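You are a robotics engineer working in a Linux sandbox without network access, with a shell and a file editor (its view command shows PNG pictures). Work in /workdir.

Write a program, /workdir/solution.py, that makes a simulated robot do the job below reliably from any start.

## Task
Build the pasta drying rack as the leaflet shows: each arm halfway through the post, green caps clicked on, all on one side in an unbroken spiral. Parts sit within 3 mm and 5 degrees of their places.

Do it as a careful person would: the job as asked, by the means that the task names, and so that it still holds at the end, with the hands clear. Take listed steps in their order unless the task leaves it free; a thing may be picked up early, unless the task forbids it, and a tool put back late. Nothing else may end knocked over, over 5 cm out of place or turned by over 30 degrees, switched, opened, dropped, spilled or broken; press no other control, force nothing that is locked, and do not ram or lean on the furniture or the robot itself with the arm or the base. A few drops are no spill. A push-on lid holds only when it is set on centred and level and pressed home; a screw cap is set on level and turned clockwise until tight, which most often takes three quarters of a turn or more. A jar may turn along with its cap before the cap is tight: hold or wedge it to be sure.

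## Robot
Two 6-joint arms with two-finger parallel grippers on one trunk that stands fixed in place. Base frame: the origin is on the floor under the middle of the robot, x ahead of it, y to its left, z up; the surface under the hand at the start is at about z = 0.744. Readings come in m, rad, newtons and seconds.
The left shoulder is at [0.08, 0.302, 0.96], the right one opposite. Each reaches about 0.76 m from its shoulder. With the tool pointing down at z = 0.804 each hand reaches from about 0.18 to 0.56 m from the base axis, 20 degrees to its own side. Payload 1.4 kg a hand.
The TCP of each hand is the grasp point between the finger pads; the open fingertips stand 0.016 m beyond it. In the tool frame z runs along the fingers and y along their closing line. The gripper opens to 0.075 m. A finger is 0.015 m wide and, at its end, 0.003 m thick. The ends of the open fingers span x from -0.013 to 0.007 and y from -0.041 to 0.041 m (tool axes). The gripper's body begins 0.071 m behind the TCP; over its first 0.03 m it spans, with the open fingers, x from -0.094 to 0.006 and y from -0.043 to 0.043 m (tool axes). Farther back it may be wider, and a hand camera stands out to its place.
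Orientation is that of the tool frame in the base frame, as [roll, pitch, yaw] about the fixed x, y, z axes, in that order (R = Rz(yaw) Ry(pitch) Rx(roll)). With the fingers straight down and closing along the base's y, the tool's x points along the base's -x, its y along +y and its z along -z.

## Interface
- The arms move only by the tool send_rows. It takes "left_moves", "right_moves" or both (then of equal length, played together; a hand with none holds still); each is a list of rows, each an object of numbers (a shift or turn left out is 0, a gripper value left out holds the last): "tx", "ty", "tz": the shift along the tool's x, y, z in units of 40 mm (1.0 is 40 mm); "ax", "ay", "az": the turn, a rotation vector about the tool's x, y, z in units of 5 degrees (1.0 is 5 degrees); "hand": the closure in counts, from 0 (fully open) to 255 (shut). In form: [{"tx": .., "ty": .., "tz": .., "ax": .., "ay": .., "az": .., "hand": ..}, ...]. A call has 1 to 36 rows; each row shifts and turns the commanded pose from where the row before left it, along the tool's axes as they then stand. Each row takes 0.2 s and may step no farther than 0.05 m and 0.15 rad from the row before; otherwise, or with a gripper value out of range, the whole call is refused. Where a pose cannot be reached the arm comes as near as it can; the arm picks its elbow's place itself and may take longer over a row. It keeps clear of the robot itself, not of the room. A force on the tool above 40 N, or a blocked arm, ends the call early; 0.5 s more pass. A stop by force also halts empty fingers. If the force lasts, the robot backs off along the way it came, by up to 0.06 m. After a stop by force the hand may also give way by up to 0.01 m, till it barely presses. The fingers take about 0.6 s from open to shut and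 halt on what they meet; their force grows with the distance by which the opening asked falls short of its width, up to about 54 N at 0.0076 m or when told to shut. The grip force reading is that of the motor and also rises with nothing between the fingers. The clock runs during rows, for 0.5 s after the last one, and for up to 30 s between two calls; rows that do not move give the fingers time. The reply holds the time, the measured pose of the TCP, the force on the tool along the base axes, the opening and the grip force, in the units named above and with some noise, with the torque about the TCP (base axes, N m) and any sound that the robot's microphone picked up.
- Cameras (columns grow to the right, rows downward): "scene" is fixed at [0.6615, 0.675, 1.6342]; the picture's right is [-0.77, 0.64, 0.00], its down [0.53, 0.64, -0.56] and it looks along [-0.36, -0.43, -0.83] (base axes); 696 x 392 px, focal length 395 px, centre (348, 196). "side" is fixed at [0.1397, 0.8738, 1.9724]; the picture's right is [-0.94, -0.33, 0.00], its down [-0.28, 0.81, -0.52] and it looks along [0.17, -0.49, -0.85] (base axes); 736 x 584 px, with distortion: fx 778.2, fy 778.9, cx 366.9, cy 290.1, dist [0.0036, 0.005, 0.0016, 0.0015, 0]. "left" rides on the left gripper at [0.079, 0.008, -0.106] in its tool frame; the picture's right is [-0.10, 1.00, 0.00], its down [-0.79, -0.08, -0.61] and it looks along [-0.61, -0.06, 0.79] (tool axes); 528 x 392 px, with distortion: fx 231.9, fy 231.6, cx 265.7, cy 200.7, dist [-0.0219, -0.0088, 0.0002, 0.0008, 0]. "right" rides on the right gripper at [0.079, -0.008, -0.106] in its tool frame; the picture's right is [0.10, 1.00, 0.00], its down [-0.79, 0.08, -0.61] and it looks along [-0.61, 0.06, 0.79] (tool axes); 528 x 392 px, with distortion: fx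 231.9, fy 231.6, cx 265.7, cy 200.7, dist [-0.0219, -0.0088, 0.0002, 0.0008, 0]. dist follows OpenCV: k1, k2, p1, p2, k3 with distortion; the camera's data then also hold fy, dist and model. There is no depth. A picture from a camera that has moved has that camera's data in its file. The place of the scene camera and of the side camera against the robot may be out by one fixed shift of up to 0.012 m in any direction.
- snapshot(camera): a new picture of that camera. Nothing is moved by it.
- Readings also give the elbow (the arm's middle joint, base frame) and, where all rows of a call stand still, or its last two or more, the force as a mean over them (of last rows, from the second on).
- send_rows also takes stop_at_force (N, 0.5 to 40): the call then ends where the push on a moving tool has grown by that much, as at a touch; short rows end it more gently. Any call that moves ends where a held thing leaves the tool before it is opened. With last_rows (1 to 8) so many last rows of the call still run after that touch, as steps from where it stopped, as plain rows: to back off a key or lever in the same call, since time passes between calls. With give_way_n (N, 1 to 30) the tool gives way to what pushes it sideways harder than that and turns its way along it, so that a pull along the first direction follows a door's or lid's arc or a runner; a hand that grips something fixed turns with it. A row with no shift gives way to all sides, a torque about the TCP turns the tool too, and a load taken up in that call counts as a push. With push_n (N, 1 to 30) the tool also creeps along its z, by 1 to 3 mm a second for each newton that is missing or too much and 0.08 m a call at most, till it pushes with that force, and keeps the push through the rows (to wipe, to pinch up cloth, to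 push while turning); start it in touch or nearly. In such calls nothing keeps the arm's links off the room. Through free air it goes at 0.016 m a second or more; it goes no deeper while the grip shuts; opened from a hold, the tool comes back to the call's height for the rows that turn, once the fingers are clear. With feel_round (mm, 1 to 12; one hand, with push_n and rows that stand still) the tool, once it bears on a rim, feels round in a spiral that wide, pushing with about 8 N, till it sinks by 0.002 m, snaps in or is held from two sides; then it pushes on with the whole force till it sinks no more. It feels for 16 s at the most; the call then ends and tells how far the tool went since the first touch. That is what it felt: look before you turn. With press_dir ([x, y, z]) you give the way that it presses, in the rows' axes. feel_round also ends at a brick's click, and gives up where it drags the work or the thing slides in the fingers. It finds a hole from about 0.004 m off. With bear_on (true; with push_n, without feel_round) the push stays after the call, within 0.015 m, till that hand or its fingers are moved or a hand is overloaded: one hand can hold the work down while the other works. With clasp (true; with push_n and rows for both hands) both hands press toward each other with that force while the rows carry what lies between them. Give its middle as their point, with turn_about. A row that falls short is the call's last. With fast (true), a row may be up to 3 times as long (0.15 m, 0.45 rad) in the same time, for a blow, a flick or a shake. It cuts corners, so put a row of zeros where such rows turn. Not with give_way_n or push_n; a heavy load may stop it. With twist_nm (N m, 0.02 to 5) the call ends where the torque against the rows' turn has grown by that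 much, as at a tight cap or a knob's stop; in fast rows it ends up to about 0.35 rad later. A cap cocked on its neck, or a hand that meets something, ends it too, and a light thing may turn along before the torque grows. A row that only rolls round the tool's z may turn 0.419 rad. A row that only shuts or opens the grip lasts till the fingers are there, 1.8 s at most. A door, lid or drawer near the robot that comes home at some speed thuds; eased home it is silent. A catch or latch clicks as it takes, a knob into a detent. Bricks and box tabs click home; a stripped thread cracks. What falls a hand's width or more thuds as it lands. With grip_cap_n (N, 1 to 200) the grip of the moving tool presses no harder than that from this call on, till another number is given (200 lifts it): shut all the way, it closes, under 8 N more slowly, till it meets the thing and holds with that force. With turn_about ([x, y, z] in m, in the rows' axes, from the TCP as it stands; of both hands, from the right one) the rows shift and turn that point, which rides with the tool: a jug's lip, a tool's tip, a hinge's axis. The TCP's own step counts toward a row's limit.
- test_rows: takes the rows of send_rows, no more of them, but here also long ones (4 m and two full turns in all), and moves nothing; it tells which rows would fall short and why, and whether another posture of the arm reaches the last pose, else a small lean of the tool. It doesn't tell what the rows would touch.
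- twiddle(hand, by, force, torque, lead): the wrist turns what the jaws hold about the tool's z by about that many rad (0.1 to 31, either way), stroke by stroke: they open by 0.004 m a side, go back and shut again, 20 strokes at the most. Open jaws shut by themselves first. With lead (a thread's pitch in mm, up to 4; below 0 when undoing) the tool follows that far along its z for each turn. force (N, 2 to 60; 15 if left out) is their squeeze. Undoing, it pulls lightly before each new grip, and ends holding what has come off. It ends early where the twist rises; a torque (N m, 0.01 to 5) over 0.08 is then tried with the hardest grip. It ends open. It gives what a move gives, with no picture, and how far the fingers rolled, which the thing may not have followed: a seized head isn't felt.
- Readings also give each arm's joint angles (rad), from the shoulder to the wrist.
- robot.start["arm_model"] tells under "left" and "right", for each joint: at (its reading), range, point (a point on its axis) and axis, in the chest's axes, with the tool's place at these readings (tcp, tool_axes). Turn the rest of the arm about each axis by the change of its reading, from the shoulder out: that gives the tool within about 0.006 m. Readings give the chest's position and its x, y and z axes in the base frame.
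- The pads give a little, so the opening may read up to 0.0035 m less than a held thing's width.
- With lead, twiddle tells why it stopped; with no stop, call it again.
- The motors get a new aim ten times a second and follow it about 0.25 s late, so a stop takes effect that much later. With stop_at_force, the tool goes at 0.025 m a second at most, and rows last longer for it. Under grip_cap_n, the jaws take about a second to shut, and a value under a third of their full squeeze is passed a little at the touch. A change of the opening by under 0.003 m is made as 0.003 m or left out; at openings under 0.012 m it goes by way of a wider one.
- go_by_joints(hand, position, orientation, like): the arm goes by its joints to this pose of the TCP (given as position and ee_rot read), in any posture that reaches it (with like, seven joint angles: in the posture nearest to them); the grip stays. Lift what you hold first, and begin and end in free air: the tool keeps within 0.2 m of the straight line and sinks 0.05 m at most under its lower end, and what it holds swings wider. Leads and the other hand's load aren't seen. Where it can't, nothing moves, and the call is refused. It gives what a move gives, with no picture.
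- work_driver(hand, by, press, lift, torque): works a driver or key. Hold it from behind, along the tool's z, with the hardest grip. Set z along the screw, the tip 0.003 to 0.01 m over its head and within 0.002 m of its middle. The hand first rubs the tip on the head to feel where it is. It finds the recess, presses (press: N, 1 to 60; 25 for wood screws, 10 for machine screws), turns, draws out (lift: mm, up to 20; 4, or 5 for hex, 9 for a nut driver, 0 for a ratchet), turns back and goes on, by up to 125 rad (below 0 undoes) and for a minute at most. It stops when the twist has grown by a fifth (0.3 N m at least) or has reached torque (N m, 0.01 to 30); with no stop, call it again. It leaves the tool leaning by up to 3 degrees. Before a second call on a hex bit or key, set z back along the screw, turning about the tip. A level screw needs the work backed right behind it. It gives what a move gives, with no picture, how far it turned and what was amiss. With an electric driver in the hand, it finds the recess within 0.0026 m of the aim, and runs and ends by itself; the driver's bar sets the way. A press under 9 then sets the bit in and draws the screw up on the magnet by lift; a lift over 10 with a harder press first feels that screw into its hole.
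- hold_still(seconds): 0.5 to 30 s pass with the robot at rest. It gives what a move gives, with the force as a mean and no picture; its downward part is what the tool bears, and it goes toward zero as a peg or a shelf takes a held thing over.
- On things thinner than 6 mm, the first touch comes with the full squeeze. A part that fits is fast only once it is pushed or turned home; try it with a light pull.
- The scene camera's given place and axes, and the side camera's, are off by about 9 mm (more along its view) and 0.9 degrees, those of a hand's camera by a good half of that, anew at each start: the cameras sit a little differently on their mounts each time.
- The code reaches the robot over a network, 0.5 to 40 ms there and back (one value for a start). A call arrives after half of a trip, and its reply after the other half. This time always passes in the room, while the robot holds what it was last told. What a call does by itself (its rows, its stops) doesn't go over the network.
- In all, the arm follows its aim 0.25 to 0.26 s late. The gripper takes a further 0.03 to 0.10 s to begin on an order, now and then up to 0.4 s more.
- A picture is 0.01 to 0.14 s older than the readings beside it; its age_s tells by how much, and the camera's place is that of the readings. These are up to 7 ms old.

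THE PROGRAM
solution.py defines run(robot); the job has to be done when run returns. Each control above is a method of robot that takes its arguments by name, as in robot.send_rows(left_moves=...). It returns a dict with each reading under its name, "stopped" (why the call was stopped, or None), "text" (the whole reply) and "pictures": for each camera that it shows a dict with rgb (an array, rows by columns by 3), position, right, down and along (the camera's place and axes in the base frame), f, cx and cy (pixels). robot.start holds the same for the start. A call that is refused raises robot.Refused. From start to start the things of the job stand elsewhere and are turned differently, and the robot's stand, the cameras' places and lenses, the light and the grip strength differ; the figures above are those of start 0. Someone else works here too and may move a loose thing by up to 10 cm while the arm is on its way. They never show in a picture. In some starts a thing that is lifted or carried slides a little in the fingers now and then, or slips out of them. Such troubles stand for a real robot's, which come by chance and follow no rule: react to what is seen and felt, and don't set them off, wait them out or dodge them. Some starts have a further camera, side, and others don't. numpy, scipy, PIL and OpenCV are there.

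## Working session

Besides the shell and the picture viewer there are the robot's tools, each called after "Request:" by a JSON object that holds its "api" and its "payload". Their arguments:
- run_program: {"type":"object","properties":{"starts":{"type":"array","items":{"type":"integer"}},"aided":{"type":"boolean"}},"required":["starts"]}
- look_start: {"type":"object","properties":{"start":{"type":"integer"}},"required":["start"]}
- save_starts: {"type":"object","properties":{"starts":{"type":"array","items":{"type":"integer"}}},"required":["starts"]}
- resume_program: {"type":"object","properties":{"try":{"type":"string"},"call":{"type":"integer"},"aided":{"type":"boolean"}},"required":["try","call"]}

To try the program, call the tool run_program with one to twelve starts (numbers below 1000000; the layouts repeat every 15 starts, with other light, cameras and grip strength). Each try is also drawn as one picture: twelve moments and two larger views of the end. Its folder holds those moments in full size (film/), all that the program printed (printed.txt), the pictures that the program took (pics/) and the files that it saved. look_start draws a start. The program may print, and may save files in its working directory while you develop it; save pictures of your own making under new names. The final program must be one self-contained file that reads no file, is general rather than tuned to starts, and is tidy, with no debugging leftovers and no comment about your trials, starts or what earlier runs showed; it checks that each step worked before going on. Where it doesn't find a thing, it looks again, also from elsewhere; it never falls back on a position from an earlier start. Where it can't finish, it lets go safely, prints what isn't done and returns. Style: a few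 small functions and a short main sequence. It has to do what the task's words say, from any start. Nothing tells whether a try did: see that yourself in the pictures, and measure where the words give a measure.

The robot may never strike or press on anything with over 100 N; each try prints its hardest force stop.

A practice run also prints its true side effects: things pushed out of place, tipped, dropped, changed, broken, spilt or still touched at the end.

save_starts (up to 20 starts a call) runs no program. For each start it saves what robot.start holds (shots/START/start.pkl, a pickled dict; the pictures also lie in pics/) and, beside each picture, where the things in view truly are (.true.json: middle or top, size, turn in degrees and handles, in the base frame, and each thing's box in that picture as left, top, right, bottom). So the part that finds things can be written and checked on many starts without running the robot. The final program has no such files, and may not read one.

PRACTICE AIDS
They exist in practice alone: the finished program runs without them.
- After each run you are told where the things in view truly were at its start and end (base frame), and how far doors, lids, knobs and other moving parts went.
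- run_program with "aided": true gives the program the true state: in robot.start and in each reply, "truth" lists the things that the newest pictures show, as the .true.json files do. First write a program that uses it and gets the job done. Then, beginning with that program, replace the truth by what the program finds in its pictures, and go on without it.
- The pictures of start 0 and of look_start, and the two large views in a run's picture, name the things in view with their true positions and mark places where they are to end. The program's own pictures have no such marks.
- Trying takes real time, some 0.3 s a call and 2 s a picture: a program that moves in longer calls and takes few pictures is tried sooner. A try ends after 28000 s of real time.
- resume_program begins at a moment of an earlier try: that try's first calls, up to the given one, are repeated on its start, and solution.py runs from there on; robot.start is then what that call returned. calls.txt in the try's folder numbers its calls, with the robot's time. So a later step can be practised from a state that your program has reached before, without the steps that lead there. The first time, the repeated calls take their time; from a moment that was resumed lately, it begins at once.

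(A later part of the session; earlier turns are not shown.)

View /workdir/tmp/a.png

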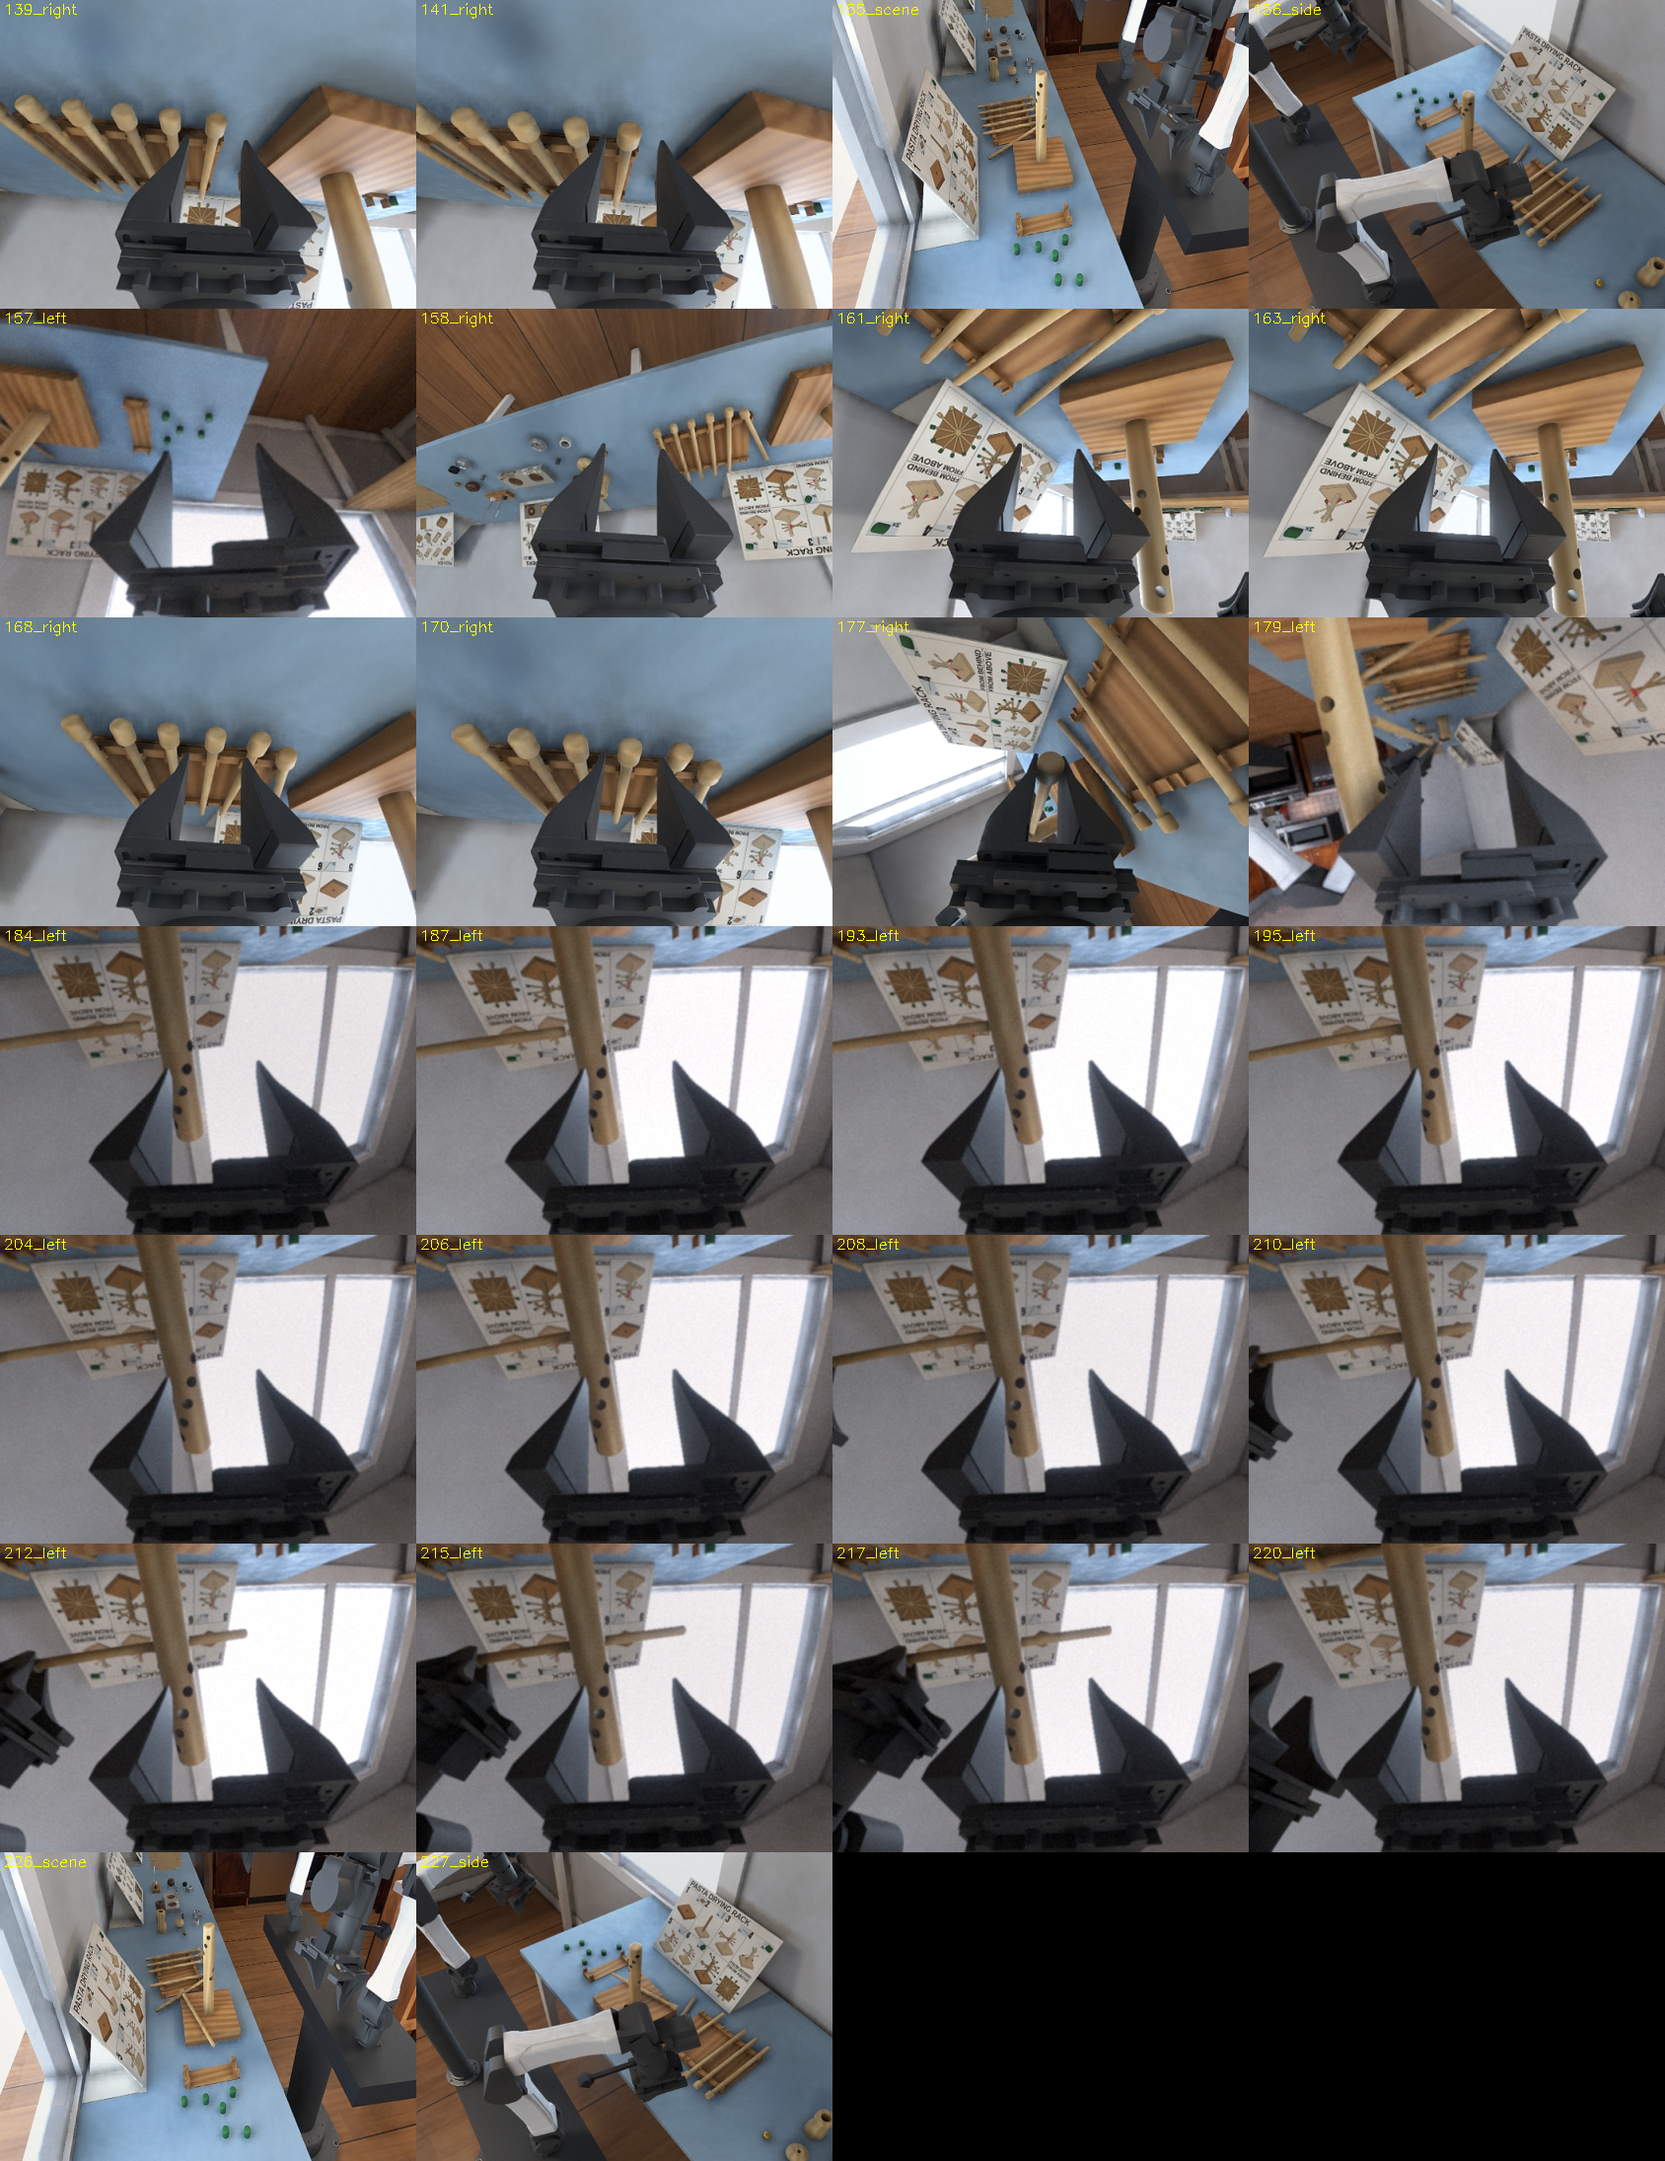

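```bash
cd /workdir && cat src/c_vision.py && sed -n '/^class Frame/,$p' src/b_shapes.py
```

```text
# ---------------------------------------------------------------- pictures

GAMMA = 1.5
OPPONENT = np.array([[0.3, 0.6, 0.1], [0.7, 0, -0.7], [-0.7, 1.4, -0.7]]).T
DIRECTIONS = 12


def sample(image, pixels):
    return cv2.remap(image, pixels.astype(np.float32), None, cv2.INTER_LINEAR, borderMode=cv2.BORDER_REPLICATE)


def hues(rgb):
    """Brightness, red against blue, and green against both."""
    r, g, b = np.moveaxis(rgb, 2, 0)
    level = (r + g + b) / 3 + 10
    return level, (r - b) / level, (g - (r + b) / 2) / level


def colour_cast(data):
    """How much too warm a camera's colours are, going by the blue of the table."""
    warmth = hues(cv2.blur(np.asarray(data["rgb"], np.float32), (7, 7)))[1]
    return float(np.clip(np.percentile(warmth, 3) + 0.31, -0.15, 0.1))


class Picture:
    """One camera picture, with its lens and maps of the materials; against the light, a rim may be of any."""

    def __init__(self, camera, data, cast=0.0):
        self.camera = camera + " camera"
        axes = Rotation.from_matrix(np.array([data["right"], data["down"], data["along"]]).T)
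        self.given_pose = pose(data["position"], axes.as_rotvec())
        self.focal = np.array([data["f"], data.get("fy", data["f"])])
        self.centre = np.array([data["cx"], data["cy"]]) - 0.5
        self.distortion = data.get("dist", np.zeros(5))
        self.rgb = np.asarray(data["rgb"], np.float32)
        self.size = np.array(self.rgb.shape[1::-1])
        self.light = cv2.GaussianBlur((self.rgb / 255) ** GAMMA, (0, 0), 0.7)
        level, warmth, green = hues(cv2.GaussianBlur(self.rgb, (0, 0), 0.8))
        self.material = np.dstack([(warmth - cast - 0.06) / 0.18, (green - np.maximum(warmth / 2 - 0.03, 0.045)) / 0.1,
                                   (140 - level) / 50, np.minimum(cast - warmth - 0.09, 0.16 - green) / 0.1]).clip(0, 1)
        backlit = (cv2.dilate(level, np.ones((9, 9))) > 245) & (level < 160)
        self.rim_material = np.maximum(self.material, 0.5 * np.float32(backlit[..., None]))

    def project(self, points):
        """Pixels of points given in the camera's axes; those outside its cone land far away."""
        k1, k2, p1, p2, k3 = self.distortion
        x, y = points[:, :2].T / np.maximum(points[:, 2], 1e-4)
        r2 = x * x + y * y
        gain = 1 + r2 * (k1 + r2 * (k2 + r2 * k3))
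        lens = np.c_[x * gain + 2 * p1 * x * y + p2 * (r2 + 2 * x * x),
                     y * gain + p1 * (r2 + 2 * y * y) + 2 * p2 * x * y]
        return np.where((r2 < 2.9)[:, None], lens * self.focal + self.centre, -1e3)

    def holds(self, pixels, border=4):
        return ((pixels > border) & (pixels < self.size - 1 - border)).all(1)

    def edge_distance(self):
        """Quarter pixels to the nearest edge, and to the nearest change of material, by material and direction."""
        colours = cv2.GaussianBlur(self.rgb, (0, 0), 0.9) @ OPPONENT
        dx, dy = (cv2.Sobel(colours, -1, i, 1 - i).astype(np.int16) for i in (1, 0))
        rows, columns = np.nonzero(cv2.Canny(dx, dy, 20, 36, L2gradient=True)[3:-3, 3:-3]) + np.array(3)
        slopes = np.dstack([dx[rows, columns], dy[rows, columns]]).astype(float)
        normals = unit(slopes[np.arange(len(rows)), norm(slopes, axis=2).argmax(1)])
        normals, rows, columns = np.vstack([normals, -normals]), np.tile(rows, 2), np.tile(columns, 2)
        right, down = np.rint(2.2 * normals.T).astype(int)
        inner, outer = (self.rim_material[rows + side * down, columns + side * right] for side in (-1, 1))
        maps = np.ones((2, BLUE, DIRECTIONS, *self.size[::-1]), np.uint8)
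        for direction in range(DIRECTIONS):
            facing = np.abs(wrap(heading(normals.T) - direction * 2 * np.pi / DIRECTIONS)) < 27 * DEG
            for change, material in np.ndindex(2, BLUE):
                chosen = facing & (inner[:, material] - change * outer[:, material] > 0.4)
                plane = maps[change, material, direction]
                plane[rows[chosen], columns[chosen]] = 0
                plane[:] = np.minimum(cv2.distanceTransform(plane, cv2.DIST_L2, 3), 63) * 4
        return maps

    def edge_profiles(self, outline, steps):
        """The picture's slope at these steps across each outline point, and how like the thing's border it is."""
        along = outline.normals[:, None, ::-1] * [1.2, -1.2]

        def across(image, shift):
            at = outline.pixels[:, None] + outline.normals[:, None] * (steps + shift)[:, None]
            return sum(sample(image, at + side * along) for side in (-1, 0, 1)) / 3

        outer, inner = across(self.light, 0.75), across(self.light, -0.75)
        slope = norm((outer - inner) @ OPPONENT, axis=2)
        contrast = 255 * norm((outer ** (1 / GAMMA) - inner ** (1 / GAMMA)) @ OPPONENT, axis=2)
        peak = slope >= cv2.dilate(slope, np.ones((1, 5)))
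        peak[:, [0, -1]] = False
        inside, outside = (across(self.rim_material, shift)[np.arange(len(slope)), :, outline.materials]
                           for shift in (-2, 2))
        return slope, peak * inside * (1 - 0.3 * outside) * np.clip((contrast - 3.5) / (contrast + 6), 0, 1)


# ---------------------------------------------------------------- where everything is

def spread(shift, turn):
    """Six standard deviations from a shift in mm and a turn in degrees (one or three of each)."""
    return np.r_[np.ones(3) * shift * MM, np.ones(3) * turn * DEG]


def twists(T):
    """The 6 x 6 matrix that carries (shift, turn) from the axes of T to those of its parent."""
    R, M = T[:3, :3], np.zeros((6, 6))
    x, y, z = T[:3, 3]
    M[:3, :3] = M[3:, 3:] = R
    M[:3, 3:] = np.array([[0, -z, y], [z, 0, -x], [-y, x, 0]]) @ R
    return M


class Frame:
    def __init__(self, index):
        self.slot = slice(6 * index, 6 * index + 6)
        self.parent = self.shape = self.seat = None
        self.reading = self.local = np.eye(4)


class World:
    """A tree of frames (joints, cameras, parts) whose errors one Kalman filter estimates together."""

    SIZE = 6 * 46

    def __init__(self):
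        self.frames, self.known = {}, {}
        self.error, self.covariance = np.zeros(self.SIZE), np.zeros((self.SIZE, self.SIZE))

    def copy(self):
        other = World()
        other.frames = {name: copy.copy(frame) for name, frame in self.frames.items()}
        other.covariance = self.covariance.copy()
        return other

    def become(self, other):
        self.frames, self.covariance, self.known = other.frames, other.covariance, {}

    def put(self, name, parent, local, doubt=np.zeros(6), shape=None):
        """Creates a frame, or places it anew and forgets what was known of it."""
        frame = self.frames.setdefault(name, Frame(len(self.frames)))
        frame.parent, frame.local, frame.shape, frame.seat = parent, local, shape or frame.shape, None
        self.covariance[frame.slot] = self.covariance[:, frame.slot] = 0
        self.loosen(name, doubt)

    def relabel(self, name, change):
        """Moves a frame by a change in its own axes, keeping what is known of its errors."""
        frame, carry = self.frames[name], twists(inv(change))
        self.covariance[frame.slot] = carry @ self.covariance[frame.slot]
        self.covariance[:, frame.slot] = self.covariance[:, frame.slot] @ carry.T
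        frame.local, self.known = frame.local @ change, {}

    def loosen(self, name, doubt, about=None):
        """Allows for an unknown motion of a frame, along and round the axes of the pose about."""
        slot = self.frames[name].slot
        motion = np.diag(doubt) if about is None else twists(inv(self[name]) @ about) * doubt
        self.covariance[slot, slot] += motion @ motion.T
        self.known = {}

    def attach(self, name, parent):
        """Lets a frame ride on another parent from now on, keeping what is known of its pose."""
        frame, (T, moves), (carrier, carrier_moves) = self.frames[name], self.locate(name), self.locate(parent)
        change = np.eye(self.SIZE)
        change[frame.slot] = twists(inv(T)) @ (moves - carrier_moves)
        self.covariance = change @ self.covariance @ change.T
        frame.parent, frame.local, self.known = parent, inv(carrier) @ T, {}

    def seat(self, name, parent, local, play):
        """Takes in that a part has come to rest on another, within some play of this pose."""
        self.attach(name, parent)
        self.frames[name].seat = parent, local, play
        self.constrain(name, parent, self[parent] @ local, 1.5 * play, self[parent] @ local)

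    def unsettle(self, names, amount):
        """Allows for these things having moved by about so many mm, along with all that they jostle."""
        shaken = {carrier for name in names for carrier in self.carriers(name)}
        shaken.update(self.on("post") if "post" in shaken else [])
        for name in sorted(shaken, key=lambda name: (self.frames[name].parent in HANDS, name)):
            parent, seat = self.frames[name].parent, self.frames[name].seat
            if parent in HANDS:
                slid = min(amount, self.frames[name].shape.radius / 4 / MM)
                doubt = slid * spread((1, 0.1, 1), 0.1) + amount * spread(0, 0.7 * Y)
                self.loosen(name, doubt, about=self[parent] @ pose(PINCH))
                if seat:
                    self.constrain(name, seat[0], self[seat[0]] @ seat[1], 3 * seat[2], self[seat[0]] @ seat[1])
            elif seat:
                self.loosen(name, np.minimum(amount * spread(1, 0.4), seat[2]))
                self.seat(name, *seat)
            else:
                self.loosen(name, amount * spread((1, 1, 0), 0.4 * Z), about=pose(self[name][:3, 3]))

    def carriers(self, name):
        """A thing and those that it rests on, down to the table or a hand."""
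        parent, seat = self.frames[name].parent, self.frames[name].seat
        return [] if name in (*HANDS, "table") else [name] + self.carriers(seat[0] if seat else parent)

    def on(self, parent):
        return [name for name in self.parts() if self.frames[name].parent == parent]

    def read(self, name, reading):
        self.frames[name].reading, self.known = reading, {}

    def locate(self, name):
        """A frame's pose, and its twist for a change of each number of the state."""
        if name is None:
            return np.eye(4), np.zeros((6, self.SIZE))
        if name not in self.known:
            frame = self.frames[name]
            T, moves = self.locate(frame.parent)
            T, moves = T @ frame.reading @ frame.local @ pose(*self.error[frame.slot].reshape(2, 3)), moves.copy()
            moves[:, frame.slot] = twists(T)
            self.known[name] = T, moves
        return self.known[name]

    def __getitem__(self, name):
        return self.locate(name)[0]

    def doubt(self, name):
        return np.sqrt(self.covariance.diagonal()[self.frames[name].slot].clip(0))

    def rides_on(self, name, carrier):
        return name == carrier or name is not None and self.rides_on(self.frames[name].parent, carrier)

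    def bodies(self, carrier=None):
        return {name: (frame.shape, self[name]) for name, frame in self.frames.items()
                if frame.shape and self.rides_on(name, carrier)}

    def parts(self, carrier=None):
        return [name for name, (shape, _) in self.bodies(carrier).items() if shape.material in (WOOD, GREEN)]

    def assume(self, error):
        self.error, self.known = error, {}

    def solve(self, jacobian, misfit):
        """State error and covariance after measurements that are scaled to unit noise."""
        used = np.flatnonzero(np.abs(jacobian).sum(0) * self.covariance.diagonal() > 0)
        J, P = jacobian[:, used], self.covariance[:, used]
        gain = P @ inv(np.eye(len(used)) + J.T @ J @ P[used])
        return gain @ (J.T @ misfit), self.covariance - gain @ (J.T @ J) @ P.T

    def commit(self, error, covariance):
        for frame in self.frames.values():
            frame.local = frame.local @ pose(*error[frame.slot].reshape(2, 3))
        self.covariance = (covariance + covariance.T) / 2
        self.assume(np.zeros(self.SIZE))

    def constrain(self, name, other, wanted, doubt, about):
        """Takes in that a frame has the wanted pose against another, within doubt along the axes of about."""
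        (T, moves), other_moves = self.locate(name), self.locate(other)[1]
        jacobian = twists(inv(about)) @ (moves - other_moves)
        self.commit(*self.solve(jacobian / doubt[:, None], offset(about, wanted @ inv(T) @ about) / doubt))

    def hidden(self, eye, points, shapes=None):
        """Which of the points something (of one of these shapes) covers, seen from eye."""
        covered, rays = np.zeros(len(points), bool), unit(points - eye)
        for shape, T in self.bodies().values():
            if shapes and shape not in shapes:
                continue
            towards = apply(T, shape.centre) - eye
            near = ~covered & (towards @ towards - np.maximum(rays @ towards, 0) ** 2 < shape.radius**2)
            if near.any():
                local = apply(inv(T), np.vstack([eye, points[near]]))
                covered[near] = np.any([s.hides(local[0], local[1:]) for s in shape.solids], axis=0)
        return covered


# ---------------------------------------------------------------- fitting outlines to pictures

class Outline:
    """The visible outline of some things in a picture, and how it moves with the world's state."""

    def __init__(self, world, picture, names):
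        camera, camera_moves = world.locate(picture.camera)
        eye, to_camera = camera[:3, 3], inv(camera)
        edges = [self.edges_in_view(world.frames[name].shape, world[name], picture, camera) for name in names]
        owners = np.repeat(np.arange(len(names)), [len(e) for e in edges])
        points, first, second = np.vstack(edges).transpose(1, 0, 2)
        facing = np.sum(first * (eye - points), axis=1, keepdims=True) > 0
        front, back = np.where(facing, first, second), np.where(facing, second, first)
        along = np.cross(front, back)
        out = unit(np.cross(along, points - eye))
        out *= np.sign(np.sum(out * np.cross(along, front), axis=1, keepdims=True))
        pixels = picture.project(apply(to_camera, points))
        slope = np.stack([picture.project(apply(to_camera, points + 1e-5 * axis)) - pixels
                          for axis in (X, Y, Z)], axis=2) / 1e-5
        normals = unit(np.einsum("nij,nj->ni", slope, along)[:, ::-1] * [1, -1])
        scale = np.einsum("ni,nij,nj->n", normals, slope, out)[:, None]
        lifted = points + (unit(eye - points) + front) * 0.0003
        beside = 2 * out / np.maximum(np.abs(scale), 1)
        beside += front * np.maximum(-np.sum(beside * front, axis=1, keepdims=True), 0)
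        materials = np.array([world.frames[name].shape.material for name in names])[owners]
        beyond = eye + 2 * unit(lifted + beside - eye)
        seen = ~world.hidden(eye, np.vstack([lifted, lifted + beside])).reshape(2, -1).any(0)
        seen[materials == BLACK] &= ~world.hidden(eye, beyond[materials == BLACK], FINGERS.values())
        self.owners, self.pixels, self.normals = owners[seen], pixels[seen], (normals * np.sign(scale))[seen]
        self.materials = materials[seen]
        glossy_end = np.sum(front * np.array([world[name][:3, 2] for name in names])[owners], axis=1)[seen] > 0.5
        wood_behind = world.hidden(eye, beyond[seen], (POST, ARM))
        self.faint = (self.materials == WOOD) & wood_behind | (self.materials == GREEN) & glossy_end
        slope = np.dstack([slope, np.cross(points[:, None], slope)])[seen]
        self.motion = np.vstack([slope[self.owners == i] @ (world.locate(name)[1] - camera_moves)
                                 for i, name in enumerate(names)])
        self.points, self.out, self.scale = points[seen], out[seen], np.abs(scale[seen, 0])  # DEV

    @staticmethod
    def edges_in_view(shape, T, picture, camera):
        edges = shape.outline(apply(inv(T), camera[:3, 3])) @ T[:3, :3].T
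        edges[:, 0] += T[:3, 3]
        pixels = picture.project(apply(inv(camera), edges[:, 0]))
        keep = np.unique(np.round(pixels / 4) @ [1, 1000], return_index=True)[1]
        return edges[keep[picture.holds(pixels[keep])]]


def search(world, picture, outline, breadth):
    """Moves the estimate to where the outline lies best on edges, by narrowing random trials."""
    random, weights = np.random.default_rng(0), np.bincount(outline.owners)[outline.owners] ** -0.5
    rows = random.choice(len(weights), min(len(weights), 250), replace=False, p=weights / weights.sum())
    motion = outline.motion[rows].reshape(-1, world.SIZE)
    used = np.flatnonzero(np.abs(motion).sum(0) * world.covariance.diagonal() > 0)
    values, vectors = np.linalg.eigh(world.covariance[np.ix_(used, used)])
    root = world.covariance[:, used] @ vectors[:, values > 1e-12] / np.sqrt(values[values > 1e-12])
    values, modes = np.linalg.eigh((motion @ root).T @ (motion @ root) / len(rows))
    reach = np.percentile(norm(motion @ root, axis=1), 90) * breadth
    if reach < 0.7 or values.max() <= 0.04:
        return
    basis, sizes = root @ modes[:, values > 0.04], np.sqrt(values[values > 0.04])
    effect = (motion @ basis).T
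    here = np.linalg.lstsq(effect.T, motion @ world.error, rcond=None)[0]
    directions = np.rint(heading(outline.normals[rows].T) * DIRECTIONS / 2 / np.pi).astype(int) % DIRECTIONS
    trials = random.normal(size=(2000, len(sizes))) * breadth
    for blur in np.geomspace(max(reach / 2.5, 1.6), 1.1, 8):
        pixels = outline.pixels[rows] + (trials @ effect).reshape(len(trials), -1, 2)
        x, y = np.clip(np.rint(pixels), 0, picture.size - 1).astype(int).transpose(2, 0, 1)
        nearness = np.exp(-0.5 * (np.arange(256) / 4 / blur) ** 2)
        edge, border = nearness[picture.edge_distance[:, outline.materials[rows], directions, y, x]].mean(2)
        best = trials[np.argsort(0.002 * np.sum((trials + here) ** 2, axis=1) - 0.6 * edge - 0.4 * border)[:25]]
        step = np.minimum(1.2 * blur / sizes / np.sqrt(len(sizes)), 0.6)
        trials = np.vstack([best, np.repeat(best, 16, axis=0) + random.normal(size=(400, len(sizes))) * step])
    world.assume(world.error + basis @ best[0])


def refine(world, picture, outline):
    """One Gauss-Newton step toward the nearest edges; gives the covariance and each point's miss."""
    steps = np.arange(-4, 4.1, 0.5)
    slope, strength = picture.edge_profiles(outline, steps)
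    rows, best = np.arange(len(strength)), np.argmax(strength * np.exp(-steps**2 / 12), axis=1)
    before, at, after = (slope[rows, np.clip(best + i, 0, len(steps) - 1)] for i in (-1, 0, 1))
    miss = steps[best] + 0.25 * (after - before) / np.maximum(2 * at - before - after, 1e-4)
    miss = np.where(strength[rows, best] > 0.06, miss, 9)
    jacobian = np.einsum("ni,nij->nj", outline.normals, outline.motion)
    misfit = miss + jacobian @ world.error
    shared_bias = np.c_[0.3 * (outline.owners[:, None] == np.unique(outline.owners)), 0.15 * outline.normals]
    for tolerance in (4.0, 2.5, 1.8):
        weight = np.clip(1 - (miss / tolerance) ** 2, 0, 1) * strength[rows, best] / 0.7
        ways, sizes, _ = np.linalg.svd(shared_bias * weight[:, None], full_matrices=False)
        system = np.c_[jacobian, misfit] * weight[:, None]
        system -= ways * (1 - 1 / np.hypot(1, sizes)) @ (ways.T @ system)
        error, covariance = world.solve(system[:, :-1], system[:, -1])
        miss = misfit - jacobian @ error
    world.assume(error)
    return covariance, miss


def fit(world, picture, names, needed=0.5, breadths=(1.2, 0.25)):
    """Fits things to a picture. Gives, for those in view, the share of the outline that lies on edges.

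    Only things that reach the needed share change the estimate."""
    trial = world.copy()
    for breadth in (*breadths, None, None):
        outline = Outline(trial, picture, names)
        if len(outline.pixels) < 6:
            return {}
        if breadth:
            search(trial, picture, outline, breadth)
        else:
            covariance, miss = refine(trial, picture, outline)
    hits, points = np.abs(miss) < 1.2, {name: outline.owners == i for i, name in enumerate(names)}
    weights = np.where(outline.faint & ~hits, 0.25, 1)
    shares = {name: np.average(hits[own], weights=weights[own]) for name, own in points.items() if own.sum() >= 6}
    good = [name for name in shares if shares[name] >= needed]
    TRACE(trial, picture, names, outline, miss, shares)  # DEV
    if len(good) == len(shares) > 0:
        world.commit(trial.error, covariance)
    elif sum(points[name].sum() for name in good) > 0.35 * len(miss):
        shares.update(fit(world, picture, good, needed, breadths))
    else:
        shares = {name: min(share, 0.9 * needed) for name, share in shares.items()}
    return shares


def fit_nearby(world, picture, name):
    """Seeks a thing near its expected place: alone, and together with all that it is joined to."""
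    joined = sorted({part for carrier in world.carriers(name) for part in world.parts(carrier)})
    for amount, sought in itertools.product((3, 9), (joined, [name])):
        trial = world.copy()
        trial.unsettle([name], amount)
        if fit(trial, picture, sought, needed=0.6).get(name, 0) >= 0.6:
            world.become(trial)
            return True
    return False


def slid_to_fit(world, picture, name, amount):
    """How well a rod fits a picture if it may slide lengthwise by about so many mm, and the world in which it has."""
    trial = world.copy()
    trial.loosen(name, spread(amount * Z, 0))
    return min(fit(trial, picture, trial.parts(name)).values(), default=0), trial
def TRACE(*args): pass  # DEV
```

```bash
cd /workdir && cat dev/harness.py && cat dev/view.py && ls runs/031_start838 && du -sh runs && df -h . | tail -1; grep -n "^def \|^class " src/e_find.py
```

```text
"""dev logging for real runs: out.txt, shots.pkl (pictures+world before fit), ck_*.pkl checkpoints; cfg.py chooses steps/resume"""
import pickle,sys,os,time,traceback,numpy as np,cv2,copy,runpy
def install(G):
    G=G['run'].__globals__; globals().update({k:v for k,v in G.items() if k[:2]!='__'})
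    G['run']=lambda robot:run_dev(G,robot)
def short(n): return ''.join(w[0] if not w[-1].isdigit() else w for w in n.split())
def wstate(w): return {n:(f.parent,f.reading,f.local,f.seat) for n,f in w.frames.items()},w.covariance.copy()
def wload(w,st):
    for n,v in st[0].items(): f=w.frames[n]; f.parent,f.reading,f.local=v[:3]; f.seat=v[3] if len(v)>3 else None
    w.covariance=np.array(st[1],float); w.known={}
class Spy:
    def __init__(s,robot): s.r=robot; s.start=robot.start; s.n=0; s.truth=robot.start.get('truth'); s.Refused=robot.Refused; s.t=0
    def __getattr__(s,name):
        def call(**kw):
            r=getattr(s.r,name)(**kw); s.n+=1; s.truth=r.get('truth') or s.truth; s.t=r.get('time_s',s.t)
            if name!='snapshot' and hasattr(s,'rig'): pickle.dump(dict(n=s.n,name=name,kw=kw,r={k:v for k,v in r.items() if k!='pictures'},aim={h:l.aim for h,l in s.rig.limbs.items()}),s.calls); s.calls.flush()
            if name=='snapshot': s.pic=r['pictures'][kw['camera']]; return r
            h=kw.get('hand') or ('left' if 'left_moves' in kw else 'right'); rows=kw.get(h+'_moves',[])
            ex=[l for l in r['text'].split('\n') if l and not l.startswith(('left_','right_','time_s','chest','left joints','right joints'))]
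            print(f"    #{s.n} t{s.t:.0f} {name[:4]} {h[0]} n{len(rows)}",*[k for k in kw if k[-5:]!='moves' and name=='send_rows'],np.array(r[h+'_position'])*1e3,'F',r[h+'_ft_force'],'w',r[h+'_grip_width'],*(['!!',ex] if ex else []),*(['STOP',r['stopped']] if r['stopped'] else []))
            return r
        return call
def errors(w,th,names):
    out=[]
    for n in names:
        T=[t for t in th or [] if t['name'].endswith(n.split()[0])]
        if not T: continue
        c=apply(w[n],w.frames[n].shape.centre); t=min(T,key=lambda t:norm(c-t['centre']))
        if norm(c-t['centre'])<.04 or n in('base','post'): out.append(f"{short(n)}{np.round((c-t['centre'])/MM).astype(int).tolist()}".replace(' ','')+(f"y{t['yaw']:.0f}t{t['tilt']:.0f}" if n in('base','post') else ''))
    return ' '.join(out)
def run_dev(G,robot):
    np.set_printoptions(precision=1,suppress=True,linewidth=200)
    cfg=runpy.run_path('/workdir/dev/cfg.py'); out=sys.stdout; sys.stdout=open('out.txt','w',buffering=1)
    spy=Spy(robot); S=int(os.getcwd().split('start')[-1].split('_')[0]); first=0; cur=[0]; t0=time.time()
    if cfg.get('RESUME'):
        d=os.path.dirname(cfg['RESUME']); st=pickle.load(open(cfg['RESUME'],'rb')); spy.start=pickle.load(open(d+'/start.pkl','rb'))
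    pickle.dump(dict(spy.start),open('start.pkl','wb'))
    rig=spy.rig=Rig(spy); spy.calls=open('calls.pkl','wb'); shots=open('shots.pkl','wb'); G['LOG']=print
    if cfg.get('RESUME'):
        wload(rig.world,st['world']); rig.__dict__.update(st['rig']); rig.terrain.__dict__.update(st['terrain']); first=st['step']; spy.n=st['n']
        for h in HANDS: rig.limbs[h].__dict__.update(st[h])
    def checkpoint(rig,tag):
        st=dict(world=wstate(rig.world),rig={k:v for k,v in rig.__dict__.items() if k not in('robot','world','terrain','limbs')},terrain=rig.terrain.__dict__,step=cur[0],n=spy.n)
        for h in HANDS: st[h]={k:v for k,v in rig.limbs[h].__dict__.items() if k!='world'}
        st['rig']['reply']=dict(rig.reply); pickle.dump(st,open(f'ck_{spy.n}_{tag}.pkl','wb'))
    G['CHECKPOINT']=checkpoint; pic0=Rig.picture; fit0=G['fit']; depth=[0]
    def picture(self,camera):
        p=pic0(self,camera); a,b=wstate(self.world); pickle.dump(dict(n=spy.n,cam=camera,pic=spy.pic,world=(a,b.astype(np.float32)),truth=spy.truth),shots); shots.flush(); return p
    def fit(w,p,names,*a,**k):
        depth[0]+=1
        try: sh=fit0(w,p,names,*a,**k)
        finally: depth[0]-=1
        if w is rig.world and not depth[0]:
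            key=[n for n in sh if w.frames[n].parent in HANDS or n in('base','post')]; sh0=sh; sh={n:v for n,v in sh.items() if n in key or v<.5 or w.rides_on(n,'base')}
            print(f'   see#{spy.n}',p.camera[:5],' '.join(f'{short(n)}:{v*100:.0f}' for n,v in sh.items()),'|',errors(w,spy.truth,key)); sh=sh0
        return sh
    Rig.picture=picture; G['fit']=fit
    try:
        if 'setup' in cfg: cfg['setup'](G,rig,spy,S)
        if 'experiment' in cfg: cfg['experiment'](G,rig,spy,S); return
        for i,(step,*args) in list(enumerate(STEPS))[first:cfg.get('LAST')]:
            cur[0]=i; print(f'STEP {i} {step.__name__} {args} call {spy.n} t {spy.t:.0f} real {time.time()-t0:.0f}'); checkpoint(rig,f'step{i}')
            persist(rig,step,*args)
        cur[0]+=1; checkpoint(rig,'end'); print('END',file=out)
    except Exception as e:
        traceback.print_exc(file=sys.stdout); print('FAILED step',cur[0],repr(e)[:150],file=out)
"""python3 view.py RUN "[call numbers]" cols scale [fit|raw|pre] [crop]: overlays of the program's pictures -> tmp/a.png"""
from cal import *
import cal,harness,glob
def shots(run):
    d=glob.glob(f'/workdir/runs/{run}')[0]; f=open(d+'/shots.pkl','rb'); out={}
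    while True:
        try: e=pickle.load(f); out[e['n']]=e
        except Exception: break
    return pickle.load(open(d+'/start.pkl','rb')),out
class Dummy:
    def __init__(s,st): s.start=st
def rig_at(st,e):
    rig=Rig(Dummy(st)); harness.wload(rig.world,e['world']); return rig,Picture(e['cam'],e['pic'],rig.casts[e['cam']])
if __name__=='__main__':
    ims=[]; mode=sys.argv[5] if len(sys.argv)>5 else 'fit'; sc=float(sys.argv[4]); crop=eval(sys.argv[6]) if len(sys.argv)>6 else None
    for run,idx in zip(sys.argv[1].split(','),sys.argv[2].split(';')):
      st,S=shots(run)
      for n in eval(idx):
        rig,p=rig_at(st,S[n]); w=rig.world
        if mode=='pre': dots(p,Outline(w,p,w.parts()).pixels,(0,255,255))
        if mode=='fit': fit(w,p,[k for k in w.parts()],0.0)
        im=canvas(p)
        if crop: im=im[crop[1]*3:crop[3]*3,crop[0]*3:crop[2]*3]
        im=cv2.resize(im,None,fx=sc/3,fy=sc/3,interpolation=cv2.INTER_AREA); cv2.putText(im,f'{run[-8:]} #{n} {S[n]["cam"]}',(3,14),0,.5,(0,255,255),1); ims.append(im)
    sheet(ims,int(sys.argv[3]))
def hit(w,p,name,px,z):
    T=inv(w[name])@w[p.camera]; xy=cv2.undistortPoints(np.array([[px]],float),np.array([[p.focal[0],0,p.centre[0]],[0,p.focal[1],p.centre[1]],[0,0,1]]),np.array(p.distortion,float))[0,0]
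    d=T[:3,:3]@np.r_[xy,1]; return (T[:3,3]+d*(z*MM-T[2,3])/d[2])/MM
calls.pkl
calls.txt
ck_0_step0.pkl
ck_1013_step16.pkl
ck_1062_cap3_lined.pkl
ck_1084_step17.pkl
ck_1156_end.pkl
ck_127_step3.pkl
ck_127_step4.pkl
ck_21_step1.pkl
ck_259_step5.pkl
ck_335_step6.pkl
ck_335_step7.pkl
ck_441_step8.pkl
ck_461_cap2_lined.pkl
ck_480_step9.pkl
ck_504_cap0_lined.pkl
ck_524_step10.pkl
ck_581_cap1_lined.pkl
ck_605_step11.pkl
ck_731_step12.pkl
ck_79_step2.pkl
ck_814_step13.pkl
ck_892_step14.pkl
ck_912_cap5_lined.pkl
ck_935_step15.pkl
ck_956_cap4_lined.pkl
film
film.png
out.txt
pics
printed.txt
shots.pkl
solution.py
start.pkl
32G	runs
/dev/vda        252G   34G   48G  42% /
8:def distance_to(mask):
12:def grown(mask, metres):
16:def cells(points):
21:def footprint(bodies, corner=GRID[0, 0], size=GRID.shape[:2]):
31:def hull(mask):
36:def from_above(world, picture, image, height):
46:def peaks(scores, turns):
56:def mean_under(values, mask):
60:def likely_spots(materials, seen, bodies, turns):
78:def all_round(stance, count):
82:def lying(shape, height, roll):
86:def spot_under(T, point):
91:def level_guesses(stances, world, picture, name):
99:def cap_guesses(stances, world, picture, name):
109:def rod_guesses(terrain, former_poses, world, picture, name):
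128:def find(world, picture, name, guesses, needed, former=None):
155:def try_guess(world, picture, name, spot, stance, doubt):
162:def shown(world, picture, parts, shares):
168:def marks_shown(world, picture, name):
177:def cap_end_shown(world, picture, cap):
187:def thick_end(world, picture, arm, along):
199:def in_view(world, picture, name):
207:class Terrain:
227:def leaning_back(unknown, table):
```

```bash
cd /workdir && for s in 914 1701 1822 2186; do echo $s; ls runs/033_start$s/pics | grep scene.png | sort -n | tr '\n' ' '; echo; done; python3 - <<'E'
import glob,re,numpy as np
rows=[];cnt=[]
for f in sorted(glob.glob('/workdir/runs/03[01]_*/out.txt')):
    k=None;n=0;last=None
    for l in open(f):
        if l.startswith('ARM'): k=l.split()[1:];n=0
        if l.startswith('   dab') and k:
            v=[float(x) for x in re.findall(r'-?\d+\.\d*',l)];n+=1;last=v
        if l.startswith('  thread') and n:
            rows.append([n,*last[9:12]]);
            if n>1 or np.hypot(*last[9:11])>2.5: print(f[14:-8],k,n,last[:3],last[9:12])
            n=0
rows=np.array(rows);print(len(rows),np.bincount(rows[:,0].astype(int)),rows[:,1:].std(0),np.percentile(np.hypot(rows[:,1],rows[:,2]),[50,90,99]))
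E
```

```text
914
000_scene.png 006_scene.png 185_scene.png 189_scene.png 351_scene.png 1032_scene.png 1098_scene.png 
1701
000_scene.png 006_scene.png 680_scene.png 973_scene.png 999_scene.png 
1822
000_scene.png 006_scene.png 213_scene.png 217_scene.png 731_scene.png 1002_scene.png 1052_scene.png 1082_scene.png 
2186
000_scene.png 006_scene.png 769_scene.png 829_scene.png 837_scene.png 839_scene.png 1119_scene.png 1166_scene.png 1193_scene.png 
030_start617 ['4', '80'] 1 [0.6, -0.0, -2.8] [-2.2, 3.1, 14.4]
030_start617 ['5', '110'] 1 [0.9, 0.5, -2.9] [-3.1, 0.4, 13.0]
030_start620 ['0', '121'] 4 [-0.2, 0.8, -2.9] [-4.2, -0.9, 13.0]
030_start620 ['2', '111'] 2 [0.1, 0.2, -3.0] [0.4, -0.3, 10.7]
030_start620 ['4', '79'] 1 [0.1, -0.1, -2.3] [-1.8, 2.0, 11.9]
030_start628 ['0', '69'] 3 [0.2, -0.0, -3.4] [-0.4, -1.6, 12.4]
030_start628 ['2', '128'] 3 [-0.7, -0.1, -3.0] [-0.8, -0.2, 10.3]
030_start628 ['5', '110'] 1 [-0.0, -0.8, -2.8] [-3.3, 1.0, 14.2]
030_start700 ['1', '134'] 1 [-0.2, 0.3, -2.7] [-1.9, 2.1, 13.0]
030_start700 ['5', '117'] 1 [0.4, -0.4, -4.1] [-2.3, 2.0, 14.2]
030_start701 ['2', '110'] 1 [0.1, 0.3, -2.8] [-2.8, 1.7, 13.7]
030_start701 ['4', '80'] 1 [-1.0, 0.1, -3.4] [-1.9, 2.1, 11.4]
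030_start703 ['2', '125'] 1 [0.4, 0.8, -2.4] [-2.7, 1.6, 13.1]
030_start703 ['2', '125'] 3 [-0.7, 0.1, -2.6] [0.2, -0.3, 10.8]
030_start704 ['0', '103'] 2 [-0.7, 0.1, -1.8] [-2.9, 0.0, 14.3]
030_start705 ['1', '125'] 2 [0.3, 0.7, -4.2] [-2.8, -2.4, 14.9]
030_start705 ['2', '110'] 1 [0.2, -0.1, -4.6] [-2.1, 1.7, 13.4]
030_start705 ['5', '111'] 3 [0.2, -0.1, -3.6] [-0.4, 0.3, 10.9]
030_start706 ['0', '40'] 2 [-0.6, 0.6, -3.1] [-0.9, -1.5, 11.1]
030_start706 ['1', '69'] 1 [0.4, 0.3, -2.7] [-1.8, 2.7, 13.4]
030_start706 ['2', '100'] 2 [0.1, -0.1, -1.2] [-1.8, 2.7, 13.7]
030_start706 ['5', '110'] 1 [-0.9, 0.2, -2.4] [-2.6, 0.3, 13.9]
030_start706 ['5', '110'] 11 [2.1, 2.9, 1.6] [0.8, 1.3, 6.0]
030_start708 ['4', '81'] 1 [0.9, -0.0, -2.8] [-2.0, 1.7, 12.8]
030_start709 ['2', '108'] 2 [-0.4, 0.3, -3.5] [0.6, 0.4, 10.8]
030_start718 ['2', '126'] 3 [0.1, -0.3, -2.9] [-0.0, -0.1, 11.7]
031_start812 ['4', '78'] 1 [0.8, 0.4, -2.7] [-1.9, 1.9, 14.1]
031_start812 ['5', '108'] 3 [-0.6, -0.3, -3.1] [-0.2, -0.3, 11.5]
031_start814 ['1', '139'] 2 [-0.1, 0.5, -1.9] [0.2, -0.2, 12.9]
031_start816 ['2', '109'] 2 [-0.7, -0.7, -2.5] [-1.1, 0.3, 12.3]
031_start816 ['5', '110'] 1 [0.5, 0.3, -2.2] [-2.7, 0.6, 14.2]
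031_start816 ['5', '110'] 3 [-0.3, -0.1, -3.0] [-1.2, -0.1, 11.4]
031_start817 ['3', '173'] 2 [0.4, 0.3, -3.3] [-0.9, -5.7, 14.8]
031_start818 ['1', '141'] 1 [0.4, -0.8, -2.7] [-2.0, 1.8, 12.4]
031_start818 ['4', '77'] 1 [0.6, -0.1, -4.2] [-2.2, 1.6, 11.5]
031_start818 ['5', '107'] 1 [-0.6, -0.0, -2.6] [-2.9, 2.1, 13.8]
031_start819 ['4', '80'] 2 [-0.1, -0.8, -2.2] [-1.7, 0.4, 13.9]
031_start820 ['4', '80'] 1 [0.2, 0.5, -3.3] [-2.6, 1.8, 12.3]
031_start822 ['1', '109'] 1 [-0.1, -0.4, -3.3] [-2.3, 1.7, 14.1]
031_start824 ['0', '104'] 1 [0.1, 0.4, -2.7] [-2.6, 0.4, 14.1]
031_start824 ['3', '173'] 2 [0.2, -0.6, -3.1] [-1.4, -1.6, 13.2]
031_start824 ['5', '111'] 3 [0.5, -0.4, -3.2] [0.7, -0.4, 12.2]
155 [  0 134  11   8   1   0   0   0   0   0   0   1] [0.975919   1.15497458 1.36528324] [1.56524758 2.83196045 4.02856971]
```

```bash
cd /workdir && cat > dev/last.py <<'E'
"""last.py "[(run,call,count),..]" cols scale: the last pictures before a call"""
import sys,glob,cv2,numpy as np,os
cols=int(sys.argv[2]); sc=float(sys.argv[3]); ims=[]
for run,b,c in eval(sys.argv[1]):
    num=lambda f:int(os.path.basename(f).split('_')[0])
    for f in [f for f in sorted(glob.glob(f'/workdir/runs/{run}/pics/*.png'),key=num) if num(f)<=b][-c:]:
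        im=cv2.resize(cv2.imread(f),(int(528*sc),int(392*sc)),interpolation=cv2.INTER_AREA); cv2.putText(im,run[9:]+' '+os.path.basename(f)[:-4],(3,14),0,.5,(0,255,255),1); ims.append(im)
    while len(ims)%cols: ims.append(ims[0]*0)
cv2.imwrite('/workdir/tmp/a.png',np.vstack([np.hstack(ims[i:i+cols]) for i in range(0,len(ims),cols)]))
E
python3 dev/last.py "[('033_start914',351,8),('033_start1701',680,8),('033_start1822',731,8)]" 4 0.75
```

```text
(no output)
```

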